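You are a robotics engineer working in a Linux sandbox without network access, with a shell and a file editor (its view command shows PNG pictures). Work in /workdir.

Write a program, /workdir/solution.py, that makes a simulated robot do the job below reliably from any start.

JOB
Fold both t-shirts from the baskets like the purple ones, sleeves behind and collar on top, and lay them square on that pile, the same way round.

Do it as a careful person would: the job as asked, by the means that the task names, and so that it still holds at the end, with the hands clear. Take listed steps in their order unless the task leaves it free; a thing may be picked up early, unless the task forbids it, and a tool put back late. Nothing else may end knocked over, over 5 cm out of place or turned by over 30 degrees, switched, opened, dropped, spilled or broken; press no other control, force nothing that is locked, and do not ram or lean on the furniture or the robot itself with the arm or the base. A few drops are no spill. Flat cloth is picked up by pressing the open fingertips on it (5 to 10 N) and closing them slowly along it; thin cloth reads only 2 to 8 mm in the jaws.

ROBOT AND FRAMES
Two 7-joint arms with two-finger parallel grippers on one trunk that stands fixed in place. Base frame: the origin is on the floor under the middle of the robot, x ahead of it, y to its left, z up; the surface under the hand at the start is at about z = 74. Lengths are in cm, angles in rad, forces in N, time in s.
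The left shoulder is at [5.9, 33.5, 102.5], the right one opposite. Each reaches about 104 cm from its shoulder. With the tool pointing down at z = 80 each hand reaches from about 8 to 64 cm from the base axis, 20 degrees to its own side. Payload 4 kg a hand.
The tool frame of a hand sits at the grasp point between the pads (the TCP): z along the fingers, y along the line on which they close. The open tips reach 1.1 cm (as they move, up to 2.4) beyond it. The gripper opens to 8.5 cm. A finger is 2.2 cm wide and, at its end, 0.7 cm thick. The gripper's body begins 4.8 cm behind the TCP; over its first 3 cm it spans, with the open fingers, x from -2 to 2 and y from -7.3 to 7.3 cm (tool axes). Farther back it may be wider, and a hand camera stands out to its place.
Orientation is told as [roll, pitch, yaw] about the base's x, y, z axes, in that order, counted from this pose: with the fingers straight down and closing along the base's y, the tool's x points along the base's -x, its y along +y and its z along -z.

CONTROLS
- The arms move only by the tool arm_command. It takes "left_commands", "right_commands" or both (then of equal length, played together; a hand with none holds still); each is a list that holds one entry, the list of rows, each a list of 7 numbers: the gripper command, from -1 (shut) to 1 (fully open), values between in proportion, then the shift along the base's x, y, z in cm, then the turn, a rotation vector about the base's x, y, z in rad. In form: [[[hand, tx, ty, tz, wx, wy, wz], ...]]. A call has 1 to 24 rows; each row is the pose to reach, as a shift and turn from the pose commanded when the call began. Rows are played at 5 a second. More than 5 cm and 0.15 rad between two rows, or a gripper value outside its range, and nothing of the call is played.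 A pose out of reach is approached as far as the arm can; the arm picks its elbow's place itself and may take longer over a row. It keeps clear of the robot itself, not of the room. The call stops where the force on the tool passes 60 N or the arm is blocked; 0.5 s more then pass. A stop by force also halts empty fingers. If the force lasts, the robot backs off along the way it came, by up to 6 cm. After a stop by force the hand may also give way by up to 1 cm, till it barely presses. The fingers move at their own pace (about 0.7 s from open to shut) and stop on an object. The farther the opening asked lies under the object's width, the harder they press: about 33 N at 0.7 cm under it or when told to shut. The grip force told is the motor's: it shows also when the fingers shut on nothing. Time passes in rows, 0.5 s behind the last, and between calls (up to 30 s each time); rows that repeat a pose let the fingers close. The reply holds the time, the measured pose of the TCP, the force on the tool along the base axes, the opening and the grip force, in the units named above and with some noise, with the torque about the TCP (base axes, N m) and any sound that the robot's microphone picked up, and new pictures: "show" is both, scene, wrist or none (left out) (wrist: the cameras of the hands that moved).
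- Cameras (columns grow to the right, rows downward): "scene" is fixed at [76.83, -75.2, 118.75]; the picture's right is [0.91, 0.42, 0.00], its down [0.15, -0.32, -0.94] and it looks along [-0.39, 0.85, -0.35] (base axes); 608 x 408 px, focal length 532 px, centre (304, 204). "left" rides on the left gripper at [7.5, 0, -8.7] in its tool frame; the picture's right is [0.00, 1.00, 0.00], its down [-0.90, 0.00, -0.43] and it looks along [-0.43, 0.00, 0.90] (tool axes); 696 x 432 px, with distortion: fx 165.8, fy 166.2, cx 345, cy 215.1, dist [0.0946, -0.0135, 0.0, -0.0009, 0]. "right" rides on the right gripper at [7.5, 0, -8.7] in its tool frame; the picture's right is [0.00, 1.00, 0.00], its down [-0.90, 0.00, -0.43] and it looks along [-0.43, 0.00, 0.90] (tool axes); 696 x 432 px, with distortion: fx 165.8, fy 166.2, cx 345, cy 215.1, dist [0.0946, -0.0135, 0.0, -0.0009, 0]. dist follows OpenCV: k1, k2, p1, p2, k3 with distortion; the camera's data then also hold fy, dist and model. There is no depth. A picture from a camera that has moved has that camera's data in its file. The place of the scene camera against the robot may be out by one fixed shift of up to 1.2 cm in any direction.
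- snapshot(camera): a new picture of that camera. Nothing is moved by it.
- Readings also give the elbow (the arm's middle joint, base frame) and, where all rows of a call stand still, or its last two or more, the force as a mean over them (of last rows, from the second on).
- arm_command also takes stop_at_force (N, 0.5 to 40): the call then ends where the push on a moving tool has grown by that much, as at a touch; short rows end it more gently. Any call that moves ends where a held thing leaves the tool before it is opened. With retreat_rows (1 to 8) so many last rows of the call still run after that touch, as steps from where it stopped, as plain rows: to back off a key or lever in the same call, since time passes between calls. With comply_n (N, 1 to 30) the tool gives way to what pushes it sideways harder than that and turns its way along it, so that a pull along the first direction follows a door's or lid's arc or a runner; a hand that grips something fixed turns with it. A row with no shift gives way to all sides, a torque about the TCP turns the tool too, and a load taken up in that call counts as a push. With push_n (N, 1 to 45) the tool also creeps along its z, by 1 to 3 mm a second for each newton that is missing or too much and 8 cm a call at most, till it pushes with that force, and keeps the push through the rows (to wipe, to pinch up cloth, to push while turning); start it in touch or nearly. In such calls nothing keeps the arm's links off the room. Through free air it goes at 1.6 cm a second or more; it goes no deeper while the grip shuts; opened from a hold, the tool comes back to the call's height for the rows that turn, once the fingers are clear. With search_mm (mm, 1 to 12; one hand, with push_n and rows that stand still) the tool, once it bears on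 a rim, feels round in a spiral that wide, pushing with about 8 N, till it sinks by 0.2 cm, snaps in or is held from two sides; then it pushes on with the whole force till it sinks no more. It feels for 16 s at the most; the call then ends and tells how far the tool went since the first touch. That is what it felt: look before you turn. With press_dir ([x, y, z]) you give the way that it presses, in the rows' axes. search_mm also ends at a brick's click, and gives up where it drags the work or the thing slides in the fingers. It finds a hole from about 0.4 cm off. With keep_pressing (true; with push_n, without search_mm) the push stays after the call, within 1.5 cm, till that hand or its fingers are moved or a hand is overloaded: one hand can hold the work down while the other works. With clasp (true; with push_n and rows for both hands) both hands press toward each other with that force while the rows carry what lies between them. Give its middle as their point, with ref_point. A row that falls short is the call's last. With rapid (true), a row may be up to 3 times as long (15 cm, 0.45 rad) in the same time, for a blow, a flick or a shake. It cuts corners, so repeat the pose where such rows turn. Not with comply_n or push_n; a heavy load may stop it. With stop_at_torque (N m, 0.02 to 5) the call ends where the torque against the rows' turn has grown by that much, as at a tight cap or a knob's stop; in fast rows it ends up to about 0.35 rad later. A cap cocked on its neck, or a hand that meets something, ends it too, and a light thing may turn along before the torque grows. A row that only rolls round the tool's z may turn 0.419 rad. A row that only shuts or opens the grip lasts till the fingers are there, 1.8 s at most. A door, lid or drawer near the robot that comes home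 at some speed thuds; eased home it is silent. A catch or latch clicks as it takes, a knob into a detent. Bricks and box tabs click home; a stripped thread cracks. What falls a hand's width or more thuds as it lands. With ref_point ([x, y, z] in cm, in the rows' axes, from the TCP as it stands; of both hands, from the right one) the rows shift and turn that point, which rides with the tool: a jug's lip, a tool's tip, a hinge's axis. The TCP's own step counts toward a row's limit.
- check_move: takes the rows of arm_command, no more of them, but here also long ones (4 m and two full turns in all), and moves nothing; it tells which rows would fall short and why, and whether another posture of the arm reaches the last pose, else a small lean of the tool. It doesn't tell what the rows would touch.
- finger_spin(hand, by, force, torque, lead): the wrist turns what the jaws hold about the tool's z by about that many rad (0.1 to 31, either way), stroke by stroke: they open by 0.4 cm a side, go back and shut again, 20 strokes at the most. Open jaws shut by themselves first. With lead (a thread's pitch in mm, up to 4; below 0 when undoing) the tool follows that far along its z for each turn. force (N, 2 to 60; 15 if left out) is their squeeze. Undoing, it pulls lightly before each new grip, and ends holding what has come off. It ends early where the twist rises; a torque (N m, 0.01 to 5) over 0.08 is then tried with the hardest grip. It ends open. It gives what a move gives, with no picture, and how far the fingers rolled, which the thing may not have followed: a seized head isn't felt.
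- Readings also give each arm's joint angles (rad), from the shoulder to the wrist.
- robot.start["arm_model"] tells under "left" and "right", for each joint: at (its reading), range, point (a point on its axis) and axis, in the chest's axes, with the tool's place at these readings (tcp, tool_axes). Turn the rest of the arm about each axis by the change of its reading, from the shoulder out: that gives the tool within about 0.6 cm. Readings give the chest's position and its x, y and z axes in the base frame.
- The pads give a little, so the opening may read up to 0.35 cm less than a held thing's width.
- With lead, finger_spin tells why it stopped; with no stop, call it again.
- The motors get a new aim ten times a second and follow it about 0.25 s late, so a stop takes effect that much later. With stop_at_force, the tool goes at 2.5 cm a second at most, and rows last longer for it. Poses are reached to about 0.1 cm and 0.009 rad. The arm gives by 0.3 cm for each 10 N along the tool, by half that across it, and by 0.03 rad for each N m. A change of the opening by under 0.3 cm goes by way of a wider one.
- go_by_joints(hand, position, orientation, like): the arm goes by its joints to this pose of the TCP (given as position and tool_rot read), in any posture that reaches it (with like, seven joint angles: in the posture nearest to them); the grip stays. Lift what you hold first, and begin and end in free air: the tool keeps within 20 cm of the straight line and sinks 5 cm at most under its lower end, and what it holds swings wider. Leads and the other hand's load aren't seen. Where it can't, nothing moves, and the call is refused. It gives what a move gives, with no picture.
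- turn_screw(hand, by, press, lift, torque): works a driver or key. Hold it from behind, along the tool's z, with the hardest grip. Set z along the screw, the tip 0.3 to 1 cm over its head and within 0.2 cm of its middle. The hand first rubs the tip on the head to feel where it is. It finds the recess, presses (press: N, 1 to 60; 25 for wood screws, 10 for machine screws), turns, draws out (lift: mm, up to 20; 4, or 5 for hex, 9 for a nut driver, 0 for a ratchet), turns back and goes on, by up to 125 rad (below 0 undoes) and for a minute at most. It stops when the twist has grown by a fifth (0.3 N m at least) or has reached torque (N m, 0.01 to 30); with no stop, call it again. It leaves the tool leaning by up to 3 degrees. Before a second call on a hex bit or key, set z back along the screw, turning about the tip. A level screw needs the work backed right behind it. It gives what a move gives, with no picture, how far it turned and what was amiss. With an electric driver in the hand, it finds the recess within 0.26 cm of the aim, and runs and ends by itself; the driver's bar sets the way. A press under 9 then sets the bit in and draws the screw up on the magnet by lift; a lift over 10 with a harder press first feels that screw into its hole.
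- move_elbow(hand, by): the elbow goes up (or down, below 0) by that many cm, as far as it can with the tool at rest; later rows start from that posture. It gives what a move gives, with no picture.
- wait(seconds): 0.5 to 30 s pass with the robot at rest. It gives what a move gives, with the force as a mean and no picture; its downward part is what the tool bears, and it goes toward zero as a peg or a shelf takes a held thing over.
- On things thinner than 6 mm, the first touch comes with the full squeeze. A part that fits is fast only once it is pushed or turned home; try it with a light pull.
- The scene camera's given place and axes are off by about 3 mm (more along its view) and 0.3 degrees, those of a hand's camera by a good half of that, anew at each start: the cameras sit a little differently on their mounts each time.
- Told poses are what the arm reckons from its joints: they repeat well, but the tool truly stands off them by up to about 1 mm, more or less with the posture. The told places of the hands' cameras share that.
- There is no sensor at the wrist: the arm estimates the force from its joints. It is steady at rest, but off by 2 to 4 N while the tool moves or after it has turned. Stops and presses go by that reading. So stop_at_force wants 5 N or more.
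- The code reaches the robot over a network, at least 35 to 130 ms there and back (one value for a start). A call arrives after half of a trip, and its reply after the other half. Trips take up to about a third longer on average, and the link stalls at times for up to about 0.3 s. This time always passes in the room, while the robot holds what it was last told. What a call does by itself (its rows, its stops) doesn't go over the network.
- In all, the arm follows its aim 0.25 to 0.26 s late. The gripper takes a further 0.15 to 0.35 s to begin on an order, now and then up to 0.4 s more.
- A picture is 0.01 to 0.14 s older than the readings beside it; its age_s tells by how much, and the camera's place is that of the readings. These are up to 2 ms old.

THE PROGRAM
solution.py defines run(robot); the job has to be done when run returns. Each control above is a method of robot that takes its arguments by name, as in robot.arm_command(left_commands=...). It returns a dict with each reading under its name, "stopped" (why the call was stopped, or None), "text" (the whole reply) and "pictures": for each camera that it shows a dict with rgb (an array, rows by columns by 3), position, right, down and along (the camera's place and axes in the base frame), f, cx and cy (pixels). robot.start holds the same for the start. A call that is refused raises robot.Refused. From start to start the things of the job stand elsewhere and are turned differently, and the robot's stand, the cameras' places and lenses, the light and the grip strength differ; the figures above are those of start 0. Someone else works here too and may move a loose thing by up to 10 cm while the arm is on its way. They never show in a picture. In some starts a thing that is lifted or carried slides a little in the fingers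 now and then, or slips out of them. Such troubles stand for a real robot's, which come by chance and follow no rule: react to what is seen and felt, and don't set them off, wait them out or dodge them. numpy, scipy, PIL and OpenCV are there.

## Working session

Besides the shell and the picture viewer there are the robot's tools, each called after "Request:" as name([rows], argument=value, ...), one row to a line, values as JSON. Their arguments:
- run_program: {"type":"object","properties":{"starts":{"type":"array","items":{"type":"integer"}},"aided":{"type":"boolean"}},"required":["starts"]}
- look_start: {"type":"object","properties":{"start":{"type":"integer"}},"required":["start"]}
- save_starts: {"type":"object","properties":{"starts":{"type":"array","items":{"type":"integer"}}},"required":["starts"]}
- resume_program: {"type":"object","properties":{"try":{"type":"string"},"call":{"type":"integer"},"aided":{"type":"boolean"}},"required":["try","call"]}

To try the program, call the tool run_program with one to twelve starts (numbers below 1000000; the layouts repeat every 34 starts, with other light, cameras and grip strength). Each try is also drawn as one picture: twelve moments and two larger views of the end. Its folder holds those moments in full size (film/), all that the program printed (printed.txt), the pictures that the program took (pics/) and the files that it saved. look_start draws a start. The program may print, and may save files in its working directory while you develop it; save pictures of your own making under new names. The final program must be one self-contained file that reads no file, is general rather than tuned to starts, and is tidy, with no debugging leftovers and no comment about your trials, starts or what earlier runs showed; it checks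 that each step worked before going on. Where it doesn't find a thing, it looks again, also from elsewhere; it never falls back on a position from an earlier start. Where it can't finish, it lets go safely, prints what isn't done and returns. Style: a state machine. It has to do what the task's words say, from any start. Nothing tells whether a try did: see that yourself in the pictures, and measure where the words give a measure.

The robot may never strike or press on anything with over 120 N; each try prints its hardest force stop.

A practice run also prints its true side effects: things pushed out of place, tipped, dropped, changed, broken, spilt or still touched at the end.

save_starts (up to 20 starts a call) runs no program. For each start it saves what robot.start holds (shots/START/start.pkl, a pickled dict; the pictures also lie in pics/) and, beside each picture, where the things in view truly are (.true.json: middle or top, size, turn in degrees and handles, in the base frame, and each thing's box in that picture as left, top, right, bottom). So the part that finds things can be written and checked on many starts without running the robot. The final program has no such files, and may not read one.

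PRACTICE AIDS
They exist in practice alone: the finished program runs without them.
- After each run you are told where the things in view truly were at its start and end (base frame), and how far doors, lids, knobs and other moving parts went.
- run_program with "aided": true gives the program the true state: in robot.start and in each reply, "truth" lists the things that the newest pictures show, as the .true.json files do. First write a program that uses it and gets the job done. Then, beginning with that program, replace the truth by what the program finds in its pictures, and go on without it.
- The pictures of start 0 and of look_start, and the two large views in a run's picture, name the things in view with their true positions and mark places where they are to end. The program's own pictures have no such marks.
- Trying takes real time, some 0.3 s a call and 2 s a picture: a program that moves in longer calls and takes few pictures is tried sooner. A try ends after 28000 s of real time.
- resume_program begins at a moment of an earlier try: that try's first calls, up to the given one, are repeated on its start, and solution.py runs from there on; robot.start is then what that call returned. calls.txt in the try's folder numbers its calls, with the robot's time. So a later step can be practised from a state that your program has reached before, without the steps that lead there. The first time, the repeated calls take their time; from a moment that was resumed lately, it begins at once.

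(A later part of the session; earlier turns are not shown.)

View /workdir/view/a.jpg

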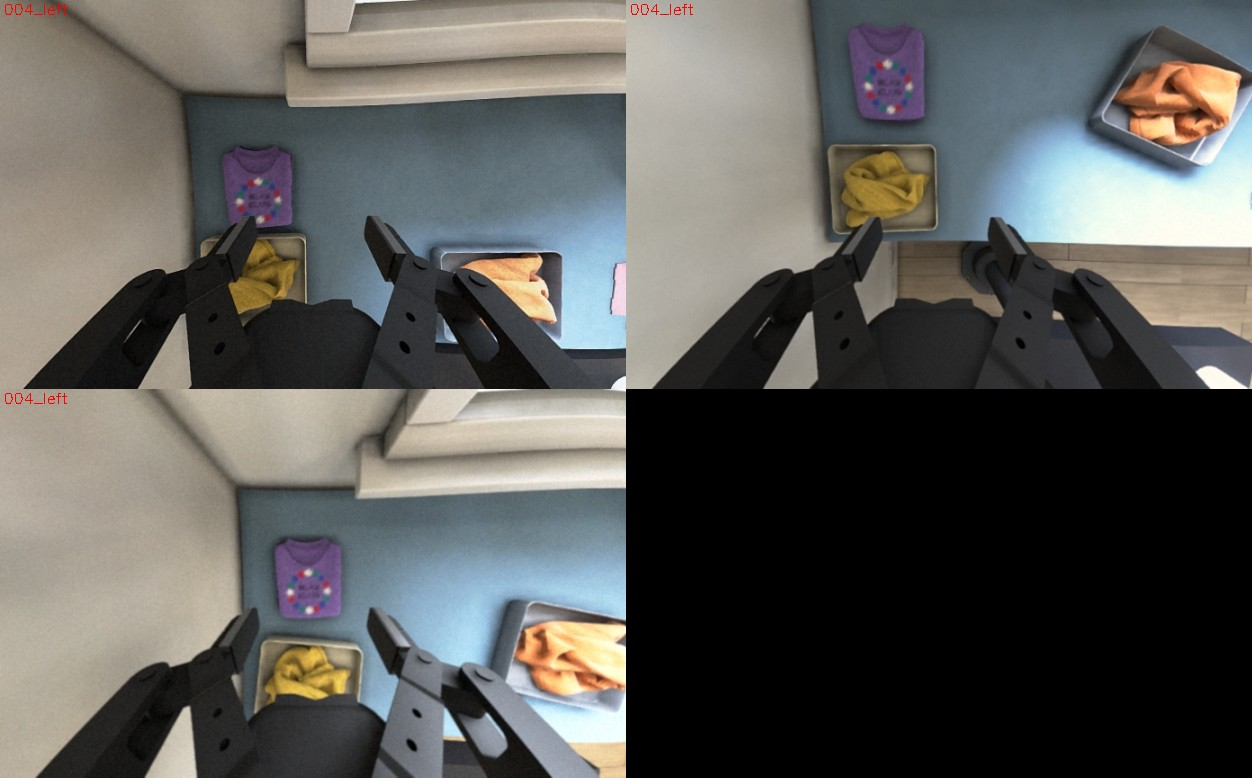

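```bash
cd /workdir; ls; ls src dev runs | head -120; cat src/p0_head.py src/p1_vision.py
```

```text
dev
pics
runs
shots
solution.py
src
start0
view
dev:
base.py
cam.py
core.py
devhook.py
e1.py
e2.py
e3.py
e4.py
e5.py
e6.py
e7.py
e8.py
exp.py
hook.py
lay.py
lay2.pkl
layouts.pkl
mk.sh
mock.py
mont.py
montage.py
stages.py
t1.py
t2.py
tr.py
v1.py
v2.py
v3.py
v4.py

runs:
002_start1
004_start4
005_start4
006_start4
007_start106
007_start38
007_start4
007_start72
008_start106
008_start140
008_start174
008_start208
008_start242
008_start38
008_start4
008_start72
009_start106
009_start140
009_start174
009_start38
009_start4
009_start72
010_start106
010_start140
010_start174
010_start38
010_start4
010_start72
011_start72
012_start345
012_start355
012_start357
012_start359
012_start360
012_start361
012_start362
012_start364
012_start365
012_start369
012_start371
012_start373
013_start344
013_start348
014_start378
014_start381
014_start382
014_start383
014_start391
014_start392
014_start401
014_start404

src:
p0_head.py
p1_vision.py
p2_arms.py
p3_job.py
"""Folds the two t-shirts from the baskets and lays them on the purple pile.

Each shirt is drawn out of its basket, spread face down between the baskets with its collar toward
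the robot, folded in from both sides and once across, and turned over onto the pile with both hands.
The right-hand basket is slid aside for room, and the pile is slid within reach of both hands; both
are put back. Lengths are in cm and angles in degrees, in the robot's base frame.
"""
from dataclasses import dataclass, replace

import cv2
import numpy as np
from scipy.spatial.transform import Rotation

HANDS = ("left", "right")
SIDE = {"left": 1.0, "right": -1.0}
OTHER = {"left": "right", "right": "left"}

TABLE, TABLE_DEPTH = 74.0, 70.0
BASKET_SIZE, BASKET_TOP = (23.5, 28.0), 78.0
PILE_SIZE, PILE_TOP = (22.9, 18.9), 78.2
SHIRT_WIDTH, SHIRT_LENGTH, FOLDED_HEIGHT = 31.5, 43.0, 3.5


class Trouble(Exception):
    """A step did not go as it should have."""


# ---------------------------------------------------------------- plane geometry

def vec(*values):
    return np.array(values, float)


def length(v):
    return np.linalg.norm(v, axis=-1)


def unit(v):
    return v / np.maximum(length(v), 1e-9)[..., None]


def heading(v):
    return np.degrees(np.arctan2(v[..., 1], v[..., 0]))


def towards(angle):
    return np.stack([np.cos(np.radians(angle)), np.sin(np.radians(angle))], -1)


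def wrap(angle, period=360.0):
    return (angle + period / 2) % period - period / 2


def rotated(points, angle):
    return points[..., :1] * towards(angle) + points[..., 1:2] * towards(angle + 90)


def combinations(*axes):
    return np.stack(np.meshgrid(*axes, indexing="ij"), -1).reshape(-1, len(axes)).astype(float)


@dataclass(frozen=True)
class Box:
    """An upright block on the table. Its own first axis points along angle."""
    centre: np.ndarray
    angle: float = 0.0
    size: tuple = (0.0, 0.0)
    top: float = TABLE

    def local(self, points):
        return rotated(points[..., :2] - self.centre, -self.angle)

    def point(self, along, across):
        return self.centre + rotated(vec(along, across), self.angle)

    def corners(self):
        return self.centre + rotated(combinations((-0.5, 0.5), (-0.5, 0.5)) * self.size, self.angle)

    def distance(self, points):
        """How far points of the plane or of space lie outside the block; below zero inside it."""
        beyond = np.abs(self.local(points)) - np.divide(self.size, 2)
        beyond = np.concatenate([beyond, points[..., 2:] - self.top], -1)
        return length(np.maximum(beyond, 0)) + np.minimum(beyond.max(-1), 0)

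    def walls(self):
        (long, wide), thickness = self.size, 0.6
        ends = [(self.point(side * (long - thickness) / 2, 0), (thickness, wide)) for side in (-1, 1)]
        flanks = [(self.point(0, side * (wide - thickness) / 2), (long, thickness)) for side in (-1, 1)]
        return [replace(self, centre=centre, size=size) for centre, size in ends + flanks]


# ---------------------------------------------------------------- pictures

GRIPPER_IN_PICTURE = np.array([(20, 432), (145, 295), (195, 282), (228, 268), (262, 226), (298, 226),
                               (298, 270), (276, 312), (414, 312), (392, 270), (392, 226), (428, 226),
                               (462, 268), (495, 282), (545, 295), (670, 432)])


def project(picture, points):
    """Where points of space show in a hand camera's picture; far outside it if they do not."""
    rays = points - np.asarray(picture["position"])
    depth = np.maximum(rays @ np.asarray(picture["along"]), 1e-3)
    x, y = rays @ np.asarray(picture["right"]) / depth, rays @ np.asarray(picture["down"]) / depth
    k1, k2, p1, p2, k3 = picture["dist"]
    r2 = x * x + y * y
    gain = 1 + k1 * r2 + k2 * r2 ** 2 + k3 * r2 ** 3
    u = picture["f"] * (x * gain + 2 * p1 * x * y + p2 * (r2 + 2 * x * x)) + picture["cx"]
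    v = picture["fy"] * (y * gain + 2 * p2 * x * y + p1 * (r2 + 2 * y * y)) + picture["cy"]
    return [np.where(r2 < 4.5, pixel, -99).astype(np.float32) for pixel in (u, v)]


def brightness(rgb):
    return np.maximum(rgb.max(-1), 25.0)


def warmth(rgb):
    return (rgb[..., 0] - rgb[..., 2]) / brightness(rgb)


def is_purple(rgb):
    red, green, blue = np.moveaxis(rgb, -1, 0) / brightness(rgb)
    return (red - green > 0.03) & (blue - green > 0.12)


def is_table(rgb):
    red, green, blue = np.moveaxis(rgb, -1, 0) / brightness(rgb)
    glaring = (rgb.min(-1) > 235) & (red - blue < 0.02)
    return (green - red > 0.01) & (blue - red > 0.02) | glaring


class TopView:
    """Hand camera pictures redrawn as from straight above, true to scale at one height."""

    def __init__(self, pictures, z, centre, span, cell=0.25):
        self.cell, self.origin, self.z = cell, centre - np.divide(span, 2), z
        steps = [np.arange(0, extent, cell) for extent in np.broadcast_to(span, 2)]
        self.points = self.origin + np.stack(np.meshgrid(*steps, indexing="ij"), -1)
        self.eyes = np.array([picture["position"] for picture in pictures])
        layers, seen = [], []
        for picture in pictures:
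            u, v = project(picture, np.dstack([self.points, np.full(self.points.shape[:2], z)]))
            clear = cv2.fillPoly(np.ones(picture["rgb"].shape[:2], np.uint8), [GRIPPER_IN_PICTURE], 0)
            smooth = cv2.GaussianBlur(np.asarray(picture["rgb"], np.float32), (0, 0), 0.7)
            layers.append(cv2.remap(smooth, u, v, cv2.INTER_LINEAR, borderMode=cv2.BORDER_REPLICATE))
            seen.append(cv2.remap(clear, u, v, cv2.INTER_NEAREST) > 0)
        self.rgb, self.seen = np.array(layers), np.array(seen)

    def at(self, image, points):
        cells = np.rint((points - self.origin) / self.cell).astype(int)
        return image[np.clip(cells[..., 0], 0, image.shape[0] - 1), np.clip(cells[..., 1], 0, image.shape[1] - 1)]

    def agreed(self, masks):
        """The cells that are marked in every picture that sees them."""
        return (masks | ~self.seen).all(0) & self.seen.any(0)

    def covered_by(self, box, margin):
        """For each picture, the cells that a box stands on or hides."""
        shadows = []
        for eye in self.eyes:
            at_top = eye[:2] + (self.points - eye[:2]) * (eye[2] - box.top) / (eye[2] - self.z)
            shadows.append(np.minimum(box.distance(self.points), box.distance(at_top)) < margin)
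        return np.array(shadows)

    def disc(self, diameter):
        return cv2.getStructuringElement(cv2.MORPH_ELLIPSE, (int(diameter / self.cell) | 1,) * 2)

    def blobs(self, mask, least_area):
        """The connected parts of a mask with their holes filled, largest first."""
        mask = cv2.morphologyEx(mask.astype(np.uint8), cv2.MORPH_OPEN, self.disc(0.8))
        contours = cv2.findContours(mask, cv2.RETR_EXTERNAL, cv2.CHAIN_APPROX_NONE)[0]
        large = [contour for contour in contours if cv2.contourArea(contour) * self.cell ** 2 > least_area]
        return [Blob(self, contour) for contour in sorted(large, key=cv2.contourArea, reverse=True)]


class Blob:
    """A patch of a top view."""

    def __init__(self, view, contour):
        self.view = view
        self.mask = cv2.drawContours(np.zeros(view.points.shape[:2], np.uint8), [contour], 0, 1, -1) > 0
        self.outline = view.origin + contour[:, 0, ::-1] * view.cell
        self.points = view.points[self.mask]
        self.centre, self.area = self.points.mean(0), len(self.points) * view.cell ** 2


def best_placement(score, centre, angle, reach, swing):
    """Searches, coarse to fine, for the place and angle near the given ones with the highest score."""
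    best = vec(*centre, angle)
    for spans, steps in (((reach, reach, swing), (0.7, 0.7, 3.0)), ((0.8, 0.8, 3.0), (0.2, 0.2, 0.5))):
        options = best + combinations(*(np.arange(-span, span + step / 2, step) for span, step in zip(spans, steps)))
        scores = np.concatenate([score(part[:, None, :2], part[:, None, 2])
                                 for part in np.array_split(options, len(options) // 4000 + 1)])
        best = options[scores.argmax()]
    return best[:2], best[2], scores.max()


def rectangle_edge(size, count=12):
    """Points along the straight parts of a rectangle's sides, and the outward direction at each."""
    normals = np.repeat(towards(vec(0, 90, 180, 270)), count, 0)
    slide = np.tile(np.linspace(-0.8, 0.8, count), 4)[:, None] * rotated(normals, 90.0)
    return (normals + slide) * np.divide(size, 2), normals


# ---------------------------------------------------------------- finding the things on the table

def whole_table(pictures, z):
    return TopView(pictures, z, vec(65, 15), (120, 200), 0.5)


def find_table_edge(pictures, axis, side, low, high):
    """Where the table top ends toward one side of an axis, sought between two corners."""
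    view = whole_table(pictures, TABLE)
    seen = view.seen & ((view.points > low) & (view.points < high)).all(-1)
    table = is_table(view.rgb) & (brightness(view.rgb) > 45) & seen
    inward, outward = [[np.roll(mask, way * side * shift, 1 + axis) for shift in (1, 3, 5)]
                       for mask, way in ((table, 1), (seen & ~table, -1))]
    votes = np.all(inward + outward, 0).sum((0, 2 - axis))
    if votes.max() * view.cell < 12:
        return None
    return view.origin[axis] + view.cell * np.flatnonzero(votes == votes.max()).mean()


def find_heaps(pictures, front):
    """The rough places of the shirts that lie on the table or in baskets, from left to right."""
    view = whole_table(pictures, BASKET_TOP)
    strong = ((warmth(view.rgb) > 0.42) & view.seen).any(0) & (view.points[..., 0] > front + 1)
    strong = cv2.morphologyEx(strong.astype(np.uint8), cv2.MORPH_CLOSE, view.disc(3))
    return sorted((blob.centre for blob in view.blobs(strong, 90)[:2]), key=lambda centre: -centre[1])


def find_basket(pictures, near, reach):
    """The basket around a place, found by its rim."""
    view = TopView(pictures, BASKET_TOP, near, 2 * reach + 42)
    edge, normals = rectangle_edge(np.subtract(BASKET_SIZE, 0.4))
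    layers = np.log(view.rgb + 20)
    weights = view.seen * (length(view.eyes - vec(*near, BASKET_TOP)) ** -3.0)[:, None, None]
    weights /= weights.sum(0) + 1e-12
    directions = np.arange(0, 180, 15)
    contrast = np.zeros(view.points.shape[:2] + (len(directions),), np.float32)
    for index, direction in enumerate(directions):
        for layer, weight in zip(layers, weights):
            ahead, behind = (view.at(layer, view.points + way * 0.6 * towards(direction)) for way in (1, -1))
            contrast[..., index] += weight * np.minimum(length(layer - ahead) + length(layer - behind), 0.7)

    def score(centre, angle):
        cells = np.rint((centre + rotated(edge, angle) - view.origin) / view.cell).astype(int)
        across = np.rint((heading(normals) + angle) / 15).astype(int)
        at_rim = lambda turn: contrast[cells[..., 0], cells[..., 1], (across + turn) % len(directions)]
        return (at_rim(0) - at_rim(len(directions) // 2)).mean(-1)

    centre, angle, fit = best_placement(score, near, 0.0, reach, 90)
    return Box(centre, wrap(angle, 180), BASKET_SIZE, BASKET_TOP) if fit > 0.17 else None


def find_purple(pictures):
    """The rough place of the purple pile."""
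    view = whole_table(pictures, PILE_TOP)
    blobs = view.blobs((is_purple(view.rgb) & view.seen).any(0), 120)
    return blobs[0].centre if blobs else None


def find_pile(pictures, guess, reach, swing):
    """The pile near a guess, by its foot on the sides that face a camera and by its top on the others."""
    views = [TopView(pictures, z, guess.centre, 2 * reach + 36) for z in (TABLE + 1.0, guess.top - 1.0)]
    soft = lambda masks: [cv2.GaussianBlur(mask.astype(np.float32), (0, 0), 2.6) for mask in masks]
    solid = [soft((is_purple(view.rgb) | (warmth(view.rgb) > 0.36)) & view.seen) for view in views]
    table = [soft(is_table(view.rgb) & view.seen) for view in views]
    weights = length(views[0].eyes - vec(*guess.centre, guess.top)) ** -3.0
    edge, normals = rectangle_edge(np.subtract(PILE_SIZE, (0.8, 0.7)))
    edge = edge * (1 + edge[:, :1] * vec(0, 0.003))

    def score(centre, angle):
        points, outward, total = centre + rotated(edge, angle), rotated(normals, angle), 0
        for index, eye in enumerate(views[0].eyes):
            foot, top = (view.at(solid[level][index], points - 0.7 * outward)
                         * view.at(table[level][index], points + 0.7 * outward) for level, view in enumerate(views))
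            total = total + weights[index] * np.where(((eye[:2] - points) * outward).sum(-1) > 0, foot, top)
        return total.mean(-1) / weights.sum()

    centre, angle, fit = best_placement(score, guess.centre, guess.angle, reach, swing)
    return replace(guess, centre=centre, angle=angle) if fit > 0.17 else None
```

```bash
cd /workdir; cat src/p2_arms.py src/p3_job.py
```

```text
# ---------------------------------------------------------------- hand poses
# A pose is a row of seven numbers: the place of the shut fingertips (3), the way and angle by which the
# fingers point away from straight down (2), the yaw, and the opening. At yaw 0 the camera is on the
# side away from the robot and the jaws close along y.

PLACE, TILT, YAW, WIDTH = slice(0, 3), slice(3, 5), 5, 6
OPEN, TIP_BEYOND_TCP, PAD_HALF_WIDTH = 8.5, 2.4, 1.1
UPPER_ARM, FOREARM, WRIST_TO_TIP = 42.1, 31.4, 33.4
DOWN, TOLD_ZERO = np.diag([1.0, -1.0, -1.0]), np.diag([-1.0, 1.0, -1.0])

# Balls that fill a hand: toward the camera, sideways, share of the opening added to that, behind the tip, radius.
FINGER_BALLS = np.array([(0, 0.3, 0.5, 0.9, 0.8), (0, 0.6, 0.5, 3.0, 1.1), (1.1, 0.8, 0.5, 4.8, 0.9),
                         (-1.1, 0.8, 0.5, 4.8, 0.9), (0, 2.5, 0.5, 5.2, 0.8), (0, 4.0, 0.35, 7.0, 0.8),
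                         (0, 5.4, 0.12, 8.8, 0.9)])
BODY_BALLS = np.array([(0, 0, 0, 13.0, 3.8), (0, 0, 0, 19.0, 4.2), (0, 0, 0, 26.0, 4.7),
                       (0, 0, 0, WRIST_TO_TIP, 4.9), (7.5, 0, 0, 11.8, 2.4)])
HAND_BALLS = np.vstack([FINGER_BALLS, FINGER_BALLS * (1, -1, -1, 1, 1), BODY_BALLS])
BALL_RADII = np.concatenate([HAND_BALLS[:, 4], np.full(7, 4.9)])
BULKY = np.r_[6, 13:len(BALL_RADII)]


def pose(xy, z, yaw=0.0, width=0.0, tilt=(0.0, 0.0)):
    return vec(xy[0], xy[1], z, tilt[0], tilt[1], yaw, width)


def changed(q, shift=(0.0, 0.0), rise=0.0, z=None, width=None, turn=0.0):
    q = q + vec(*shift, rise, 0, 0, turn, 0)
    q[..., TILT] = rotated(q[..., TILT], turn)
    q[..., 2] = q[..., 2] if z is None else z
    q[..., WIDTH] = q[..., WIDTH] if width is None else width
    return q


def swing(tilt):
    return Rotation.from_rotvec(np.stack([tilt[..., 1], -tilt[..., 0], 0 * tilt[..., 0]], -1), degrees=True)


def tool_axes(q):
    spin = Rotation.from_rotvec(q[..., YAW, None] * vec(0, 0, 1), degrees=True)
    return (swing(q[..., TILT]) * spin).as_matrix() @ DOWN


def oriented(q, axes):
    """The pose with these tool axes, its yaw kept within half a turn of what it was."""
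    along = axes[:, 2]
    tilt = unit(along[:2]) * np.degrees(np.arctan2(length(along[:2]), -along[2]))
    yaw = heading(swing(tilt).inv().apply(axes[:, 0]))
    return pose(q, q[2], q[YAW] + wrap(yaw - q[YAW]), q[WIDTH], tilt)


def pitched(q, way, angle):
    """The pose swung about a level axis so that the fingers point further toward a direction."""
    return oriented(q, swing(way * angle).as_matrix() @ tool_axes(q))


def variations(q, tilts, turns, costs):
    poses = np.tile(q, (len(tilts), 1))
    poses[:, TILT] += tilts
    poses[:, YAW] += turns
    return poses, costs


def free_options(q):
    """Ways to have the fingertips at a place in the air, and how far each strays from the wished pose."""
    angle, way, turn = combinations(np.r_[0:30:3, 30:110:5], np.arange(0, 360, 15), (0, -25, 25, -50, 50)).T
    return variations(q, angle[:, None] * towards(way), turn, angle + 1.2 * np.abs(turn))


def pinch_options(xy, z, yaw, width, lean=0.0, twist_cost=0.8):
    """Ways to stand on a place with the jaws level; lean is the wished tilt toward yaw."""
    twist, flip, extra, askew = combinations(np.arange(-90, 91, 10), (0, 180, -180), np.arange(-63, 64, 3), (0, -6, 6)).T
    tilts = extra[:, None] * towards(yaw + twist) + askew[:, None] * towards(yaw + twist + 90)
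    costs = np.abs(extra - lean) + twist_cost * np.abs(twist) + 2.5 * np.abs(askew) + 12.0 * (flip != 0)
    poses, costs = variations(pose(xy, z, yaw, width), tilts, twist + flip, costs)
    poses[:, 2] += PAD_HALF_WIDTH * np.sin(np.radians(length(tilts)))
    return poses, costs


class Arms:
    """Chooses poses that are within reach and clear of things, and moves the hands through them."""

    def __init__(self, robot):
        self.robot, start = robot, robot.start
        self.obstacles, self.shoulder, self.at = [], {}, {}
        for hand in HANDS:
            self.shoulder[hand] = vec(*start["arm_model"][hand]["point"][1]) + start["chest position"]
            roll = np.degrees(start[hand + "_joint angles"][6])
            yaw = self.bearing(hand, vec(*start[hand + "_position"])) - SIDE[hand] * roll
            self.at[hand] = pose((0, 0), 0, yaw, OPEN)
        self.read(start)

    def bearing(self, hand, point):
        return heading(point[..., :2] - self.shoulder[hand][:2])

    def read(self, reply):
        self.reply = reply
        for hand in HANDS:
            axes = Rotation.from_euler("xyz", reply[hand + "_tool_rot"]).as_matrix() @ TOLD_ZERO
            self.at[hand] = oriented(self.at[hand], axes)
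            self.at[hand][PLACE] = reply[hand + "_position"] + TIP_BEYOND_TCP * axes[:, 2]

    def posture(self, hand, poses):
        """For each pose: the centres of the balls that fill the arm, elbow up, and how far it overstrains it."""
        axes, shoulder = tool_axes(poses), self.shoulder[hand]
        ahead, aside, share, behind = HAND_BALLS[:, :4].T
        local = np.stack(np.broadcast_arrays(ahead, aside + share * poses[:, WIDTH, None], -behind), -1)
        balls = poses[:, None, PLACE] + local @ axes.transpose(0, 2, 1)
        wrist = poses[:, PLACE] - WRIST_TO_TIP * axes[..., 2] - shoulder
        span, out = length(wrist), length(wrist[:, :2])
        cosine = (span ** 2 + UPPER_ARM ** 2 - FOREARM ** 2) / (2 * span * UPPER_ARM)
        slope = np.arctan2(wrist[:, 2], out) + np.arccos(np.clip(cosine, -1, 1))
        elbow = UPPER_ARM * np.column_stack([np.cos(slope)[:, None] * unit(wrist[:, :2]), np.sin(slope)])
        links = [elbow * part for part in (0.4, 0.6, 0.8, 1.0)] + [elbow + (wrist - elbow) * part for part in (0.25, 0.5, 0.75)]
        bend = np.arccos(np.clip((unit(wrist - elbow) * axes[..., 2]).sum(-1), -1, 1))
        roll = np.abs(poses[:, YAW] - self.bearing(hand, poses))
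        excess = [span - 71.6, 0.02 * (span - 66.0), 32.0 - span, 14.0 - out, 30 * (bend - 1.85), 0.2 * (roll - 150)]
        return np.concatenate([balls, shoulder + np.stack(links, 1)], 1), np.maximum(excess, 0).sum(0)

    def hindrance(self, hand, poses):
        balls, strain = self.posture(hand, poses)
        clearance = (balls[..., 2] - BALL_RADII - TABLE + 0.9).clip(max=1.0)
        for box in self.obstacles:
            near = box.distance(balls[0, 0, :2]) < 45
            clearance = np.minimum(clearance, box.distance(balls) - BALL_RADII) if near else clearance
        return balls, 50 * strain + (10 * (1.0 - clearance) + 30 * np.maximum(-clearance, 0)).sum(-1)

    @staticmethod
    def crowding(balls, others):
        gaps = length(balls[:, BULKY, None] - others[BULKY]) - BALL_RADII[BULKY, None] - BALL_RADII[BULKY]
        least = gaps.min((1, 2))
        return 6 * np.maximum(6.0 - least, 0) + 40 * np.maximum(3.0 - least, 0)

    def choose(self, options, others=None):
        """The best of each hand's (poses, costs), and what they cost together."""
        balls, costs, picked = {}, {}, {}
        for hand in HANDS:
            poses, wish = options.get(hand, ((others or self.at)[hand][None], 0.0))
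            balls[hand], hindrance = self.hindrance(hand, poses)
            costs[hand] = wish + hindrance * (hand in options)
            picked[hand] = costs[hand].argmin()
        for share in (0.3, 1.0, 1.0):
            for hand in options:
                worthy = np.argsort(costs[hand])[:1200]
                crowding = self.crowding(balls[hand][worthy], balls[OTHER[hand]][picked[OTHER[hand]]])
                picked[hand] = worthy[(costs[hand][worthy] + share * crowding).argmin()]
        total = sum(costs[hand][picked[hand]] for hand in HANDS)
        total += self.crowding(balls["left"][[picked["left"]]], balls["right"][picked["right"]])[0]
        return {hand: options[hand][0][picked[hand]] for hand in options}, total

    def eased(self, wishes):
        """Poses in the air, tilted and turned from the wished ones only as far as reach and room demand."""
        poses, cost = self.choose({hand: (q[None], 0.0) for hand, q in wishes.items()})
        return poses if cost < 3 else self.choose({hand: free_options(q) for hand, q in wishes.items()})[0]

    def row(self, hand, q):
        (old, new), axes = (self.at[hand], q), tool_axes(np.array([self.at[hand], q]))
        shift = new[PLACE] - old[PLACE] - TIP_BEYOND_TCP * (axes[1, :, 2] - axes[0, :, 2])
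        turn = Rotation.from_matrix(axes[1] @ axes[0].T).as_rotvec()
        return [float(value) for value in (np.clip(2 * q[WIDTH] / OPEN - 1, -1, 1), *shift, *turn)]

    def commands(self, stations):
        return {hand + "_commands": [[self.row(hand, station[hand]) for station in stations]] for hand in stations[0]}

    def rows_along(self, path, step, least):
        """The stations of a path cut into rows; each comes with the number of stations passed by then."""
        rows, here = [], self.at
        for index, there in enumerate(path):
            count = least
            for hand in there:
                turns = Rotation.from_matrix(tool_axes(np.linspace(here[hand], there[hand], 7)))
                turn = 6 * (turns[1:] * turns[:-1].inv()).magnitude().max()
                count = max(count, int(np.ceil(max(length(there[hand][PLACE] - here[hand][PLACE]) / step, turn / 0.14))))
            for k in range(1, count + 1):
                rows.append(({hand: here[hand] + (q - here[hand]) * k / count for hand, q in there.items()}, index + (k == count)))
            here = there
        return rows

    def move(self, path, step=4.4, least_rows=1, **options):
        """Moves through a list of stations, each a pose for the same hand or hands."""
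        while path:
            stations, passed = zip(*self.rows_along(path, step, least_rows)[:24])
            reply = self.robot.arm_command(**self.commands(stations), show="none", **options)
            self.at.update({hand: q.copy() for hand, q in stations[-1].items()})
            self.read(reply)
            if reply["stopped"]:
                raise Trouble(reply["stopped"])
            miss = max(length(self.at[hand][PLACE] - q[PLACE]) for hand, q in stations[-1].items())
            if miss > (6.0 if "push_n" in options else 1.5):
                raise Trouble("a hand fell short of its pose")
            path = path[passed[-1]:]

    def lifted(self, poses, height):
        return self.eased({hand: changed(q, z=max(q[2], height)) for hand, q in poses.items()})

    def through(self, start, wishes):
        """A path in the air from a station through wished ones, eased at every 14 cm or 40 degrees."""
        path = [start]
        for wish in wishes:
            here, there = path[-1], self.eased(wish)
            legs = max(np.ceil(max(length((q - here[hand])[PLACE]) / 14, length((q - here[hand])[3:6]) / 40)) for hand, q in there.items())
            path += [self.eased({hand: here[hand] + (q - here[hand]) * k / legs for hand, q in there.items()}) for k in range(1, int(legs))]
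            path.append(there)
        return path[1:]

    def way_to(self, goals, height):
        """A path from where the hands are to their goals, by way of a safe height."""
        lifted = lambda poses: {hand: changed(poses[hand], z=max(poses[hand][2], height)) for hand in goals}
        low = lambda poses: min(poses[hand][2] for hand in goals) < height - 1
        return self.through(self.at, [lifted(self.at)] * int(low(self.at)) + [lifted(goals)]) + [goals] * int(low(goals))

    def pictures(self, hands=HANDS):
        return [self.robot.snapshot(camera=hand)["pictures"][hand] for hand in hands]


# ---------------------------------------------------------------- the job

class Job:
    def __init__(self, robot):
        self.robot, self.arms = robot, Arms(robot)
        self.front = self.wall = self.pile = self.pile_home = None
        self.baskets = {}

    # ------------------------------------------------------------ looking

    def note_obstacles(self):
        wall = Box(vec(60, self.wall + 50), 0.0, (300, 100), 300.0)
        self.arms.obstacles = [wall, self.pile] + [part for basket in self.baskets.values() for part in basket.walls()]

    def look_from(self, places):
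        wishes = {hand: pose(xy, 106, 0, OPEN, (22, 0)) for hand, xy in places.items()}
        self.arms.move(self.arms.way_to(self.arms.eased(wishes), self.safe_height()))
        return self.arms.pictures(places)

    def safe_height(self):
        return (self.pile.top if self.pile else PILE_TOP) + 7

    def survey(self):
        """Finds the table, the wall, the pile and both baskets."""
        arms = self.arms
        first = [self.robot.start["pictures"][hand] for hand in HANDS]
        front = find_table_edge(first, 0, -1, (0, -80), (70, 110)) or arms.at["left"][0] - 10
        left, right = (arms.at[hand][1] - 8 for hand in HANDS)
        for ahead, apart in ((14, 0), (24, 0), (2, 0), (14, 15)):
            x = max(front + ahead, 36)
            pictures = self.look_from({"left": (x, left), "right": (x, min(right, left - 30) - apart)})
            if self.read_table(pictures):
                self.note_obstacles()
                return self.make_room
        raise Trouble("the pile and the two baskets were not all found")

    def read_table(self, pictures):
        self.front, purple = find_table_edge(pictures, 0, -1, (0, -80), (70, 110)), find_purple(pictures)
        if self.front is None or purple is None:
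            return False
        self.pile = self.pile_home = find_pile(pictures, Box(purple, 0.0, PILE_SIZE, PILE_TOP), 8, 45)
        self.wall = find_table_edge(pictures, 1, 1, (self.front + 3, purple[1] + 7), (self.front + TABLE_DEPTH, purple[1] + 45))
        baskets = [find_basket(pictures, heap, 8) for heap in find_heaps(pictures, self.front)]
        self.baskets = {hand: basket for hand, basket in zip(HANDS, baskets) if basket}
        return self.pile is not None and self.wall is not None and len(self.baskets) == 2

    def see_basket(self, side):
        for ahead, aside in ((-8, -4), (-16, -14), (2, -14)):
            known = self.baskets[side]
            place = vec(max(known.centre[0] + ahead, 36), known.centre[1] + SIDE[side] * aside)
            found = find_basket(self.look_from({side: place}), known.centre, 12)
            if found:
                self.baskets[side] = found
                self.note_obstacles()
                return found
        raise Trouble("a basket was not found")

    def watching(self, hand, y):
        """A pose from which a hand's camera sees the pile, from beside the other hand's work."""
        shoulder = self.arms.shoulder[hand][:2]
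        offset = vec(self.pile.centre[0] - 26, min(y, self.wall - 14)) - shoulder
        xy = shoulder + unit(offset) * np.clip(length(offset), 32, 80)
        sight = self.pile.centre - xy
        return pose(xy, 104, heading(sight), OPEN, unit(sight) * (heading(vec(104 - TABLE, length(sight))) - 12))

    def see_pile(self, pictures, reach, swing):
        found = find_pile(pictures, self.pile, reach, swing)
        if found is None:
            raise Trouble("the pile was not found")
        self.pile = found
        self.note_obstacles()

    # ------------------------------------------------------------ making room

    def slide_basket(self, goal):
        """Takes the right-hand basket by its inner wall and slides it to a place."""
        arms, hand = self.arms, "right"
        for _ in range(3):
            basket = self.baskets[hand]
            turn = wrap(goal.angle - basket.angle, 180)
            if length(goal.centre - basket.centre) < 1.5 and abs(turn) < 6:
                return
            grip, end = (box.point(0, BASKET_SIZE[1] / 2 - 0.2) for box in (basket, goal))
            arms.obstacles = [box for box in arms.obstacles if basket.distance(box.centre) > 0]
            poses, costs = pinch_options(grip, BASKET_TOP - 2.4, basket.angle, 3.6, twist_cost=1000)
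            costs = costs + arms.hindrance(hand, changed(poses, end - grip, turn=turn))[1]
            q = arms.choose({hand: (poses, costs)})[0][hand]
            arms.move(arms.way_to({hand: q}, self.safe_height()))
            arms.move([{hand: changed(q, width=0)}])
            q = changed(q, end - grip, turn=turn, width=0)
            arms.move([{hand: q}], step=2.5)
            arms.move([{hand: changed(q, width=3.6)}])
            self.baskets[hand] = goal
            self.see_basket(hand)
        raise Trouble("the basket would not go to its place")

    def make_room(self):
        basket = self.basket_home = self.baskets["right"]
        edge = self.baskets["left"].corners()[:, 1].min()
        aside = min(basket.centre[1], edge - 48 - BASKET_SIZE[1] / 2)
        self.middle = edge - 24
        self.slide_basket(replace(basket, centre=vec(self.front + 15, aside), angle=0.0))

    # ------------------------------------------------------------ sliding the pile

    def pusher_options(self, hand, box, along, side, gap):
        """Ways to set the shut fingers against the lowest shirt of the pile, on one of its long sides."""
        xy = box.point(along, side * (PILE_SIZE[1] / 2 + PAD_HALF_WIDTH + gap))
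        ahead, inward, twist = combinations(np.arange(0, 67, 3), np.arange(0, 31, 3), np.arange(-120, 121, 15)).T
        tilts = rotated(np.column_stack([ahead, -side * inward]), box.angle)
        change = length(tilts - self.arms.at[hand][TILT]) + np.abs(box.angle + twist - self.arms.at[hand][YAW])
        costs = 0.3 * ahead + np.abs(inward - 15) + 0.2 * np.abs(twist - 80 * side) + 0.1 * change
        return variations(pose(xy, TABLE + 1.3, box.angle), tilts, twist, costs)

    def slide_pile(self, goal):
        """Pushes the pile sideways to a place in short strokes, steering by where the push is set."""
        arms, stance = self.arms, None
        for _ in range(16):
            pile = self.pile
            ahead, aside = pile.local(goal.centre)
            if abs(aside) < 0.8 or (stance and aside * stance[1] > 0):
                break
            side, stroke = -np.sign(aside), min(abs(aside), 8.0)
            ahead = np.clip(ahead * stroke / min(abs(aside), 20), -0.3 * stroke, 0.3 * stroke)
            turn = np.clip(goal.angle - pile.angle, -stroke, stroke)
            along = np.clip(-side * (130 * np.radians(turn) + side * PILE_SIZE[1] / 2 * ahead) / stroke, -4, 4)
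            then = replace(pile, centre=pile.point(ahead, -side * stroke), angle=pile.angle + turn)
            plans = {}
            for hand in HANDS:
                watcher = OTHER[hand]
                plans[hand] = []
                for box, gap in ((pile, 0.7 if stance == (hand, side) else 1.5), (then, 0.0)):
                    self.pile = box
                    self.note_obstacles()
                    view = self.watching(watcher, box.centre[1] + 10 * side - 40 * SIDE[hand])
                    plans[hand].append(arms.choose({hand: self.pusher_options(hand, box, along, side, gap), watcher: free_options(view)}))
            self.pile = pile
            self.note_obstacles()
            hand = min(HANDS, key=lambda hand: sum(cost for _, cost in plans[hand]) + 150 * (hand == "right"))
            start, end = (station for station, _ in plans[hand])
            if stance == (hand, side):
                path = [start]
            else:
                self.leave_pile(stance)
                arms.move(arms.way_to(start, self.safe_height()))
                path = []
            stance = hand, side
            arms.move(path + [end], step=2.0)
            self.pile = then
            self.see_pile(arms.pictures([OTHER[hand]]), 4, 15)
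        self.leave_pile(stance)

    def leave_pile(self, stance):
        if stance:
            hand, side = stance
            clear = {hand: changed(self.arms.at[hand], 1.5 * side * towards(self.pile.angle + 90))}
            self.arms.move([clear, self.arms.lifted(clear, self.safe_height())])
```

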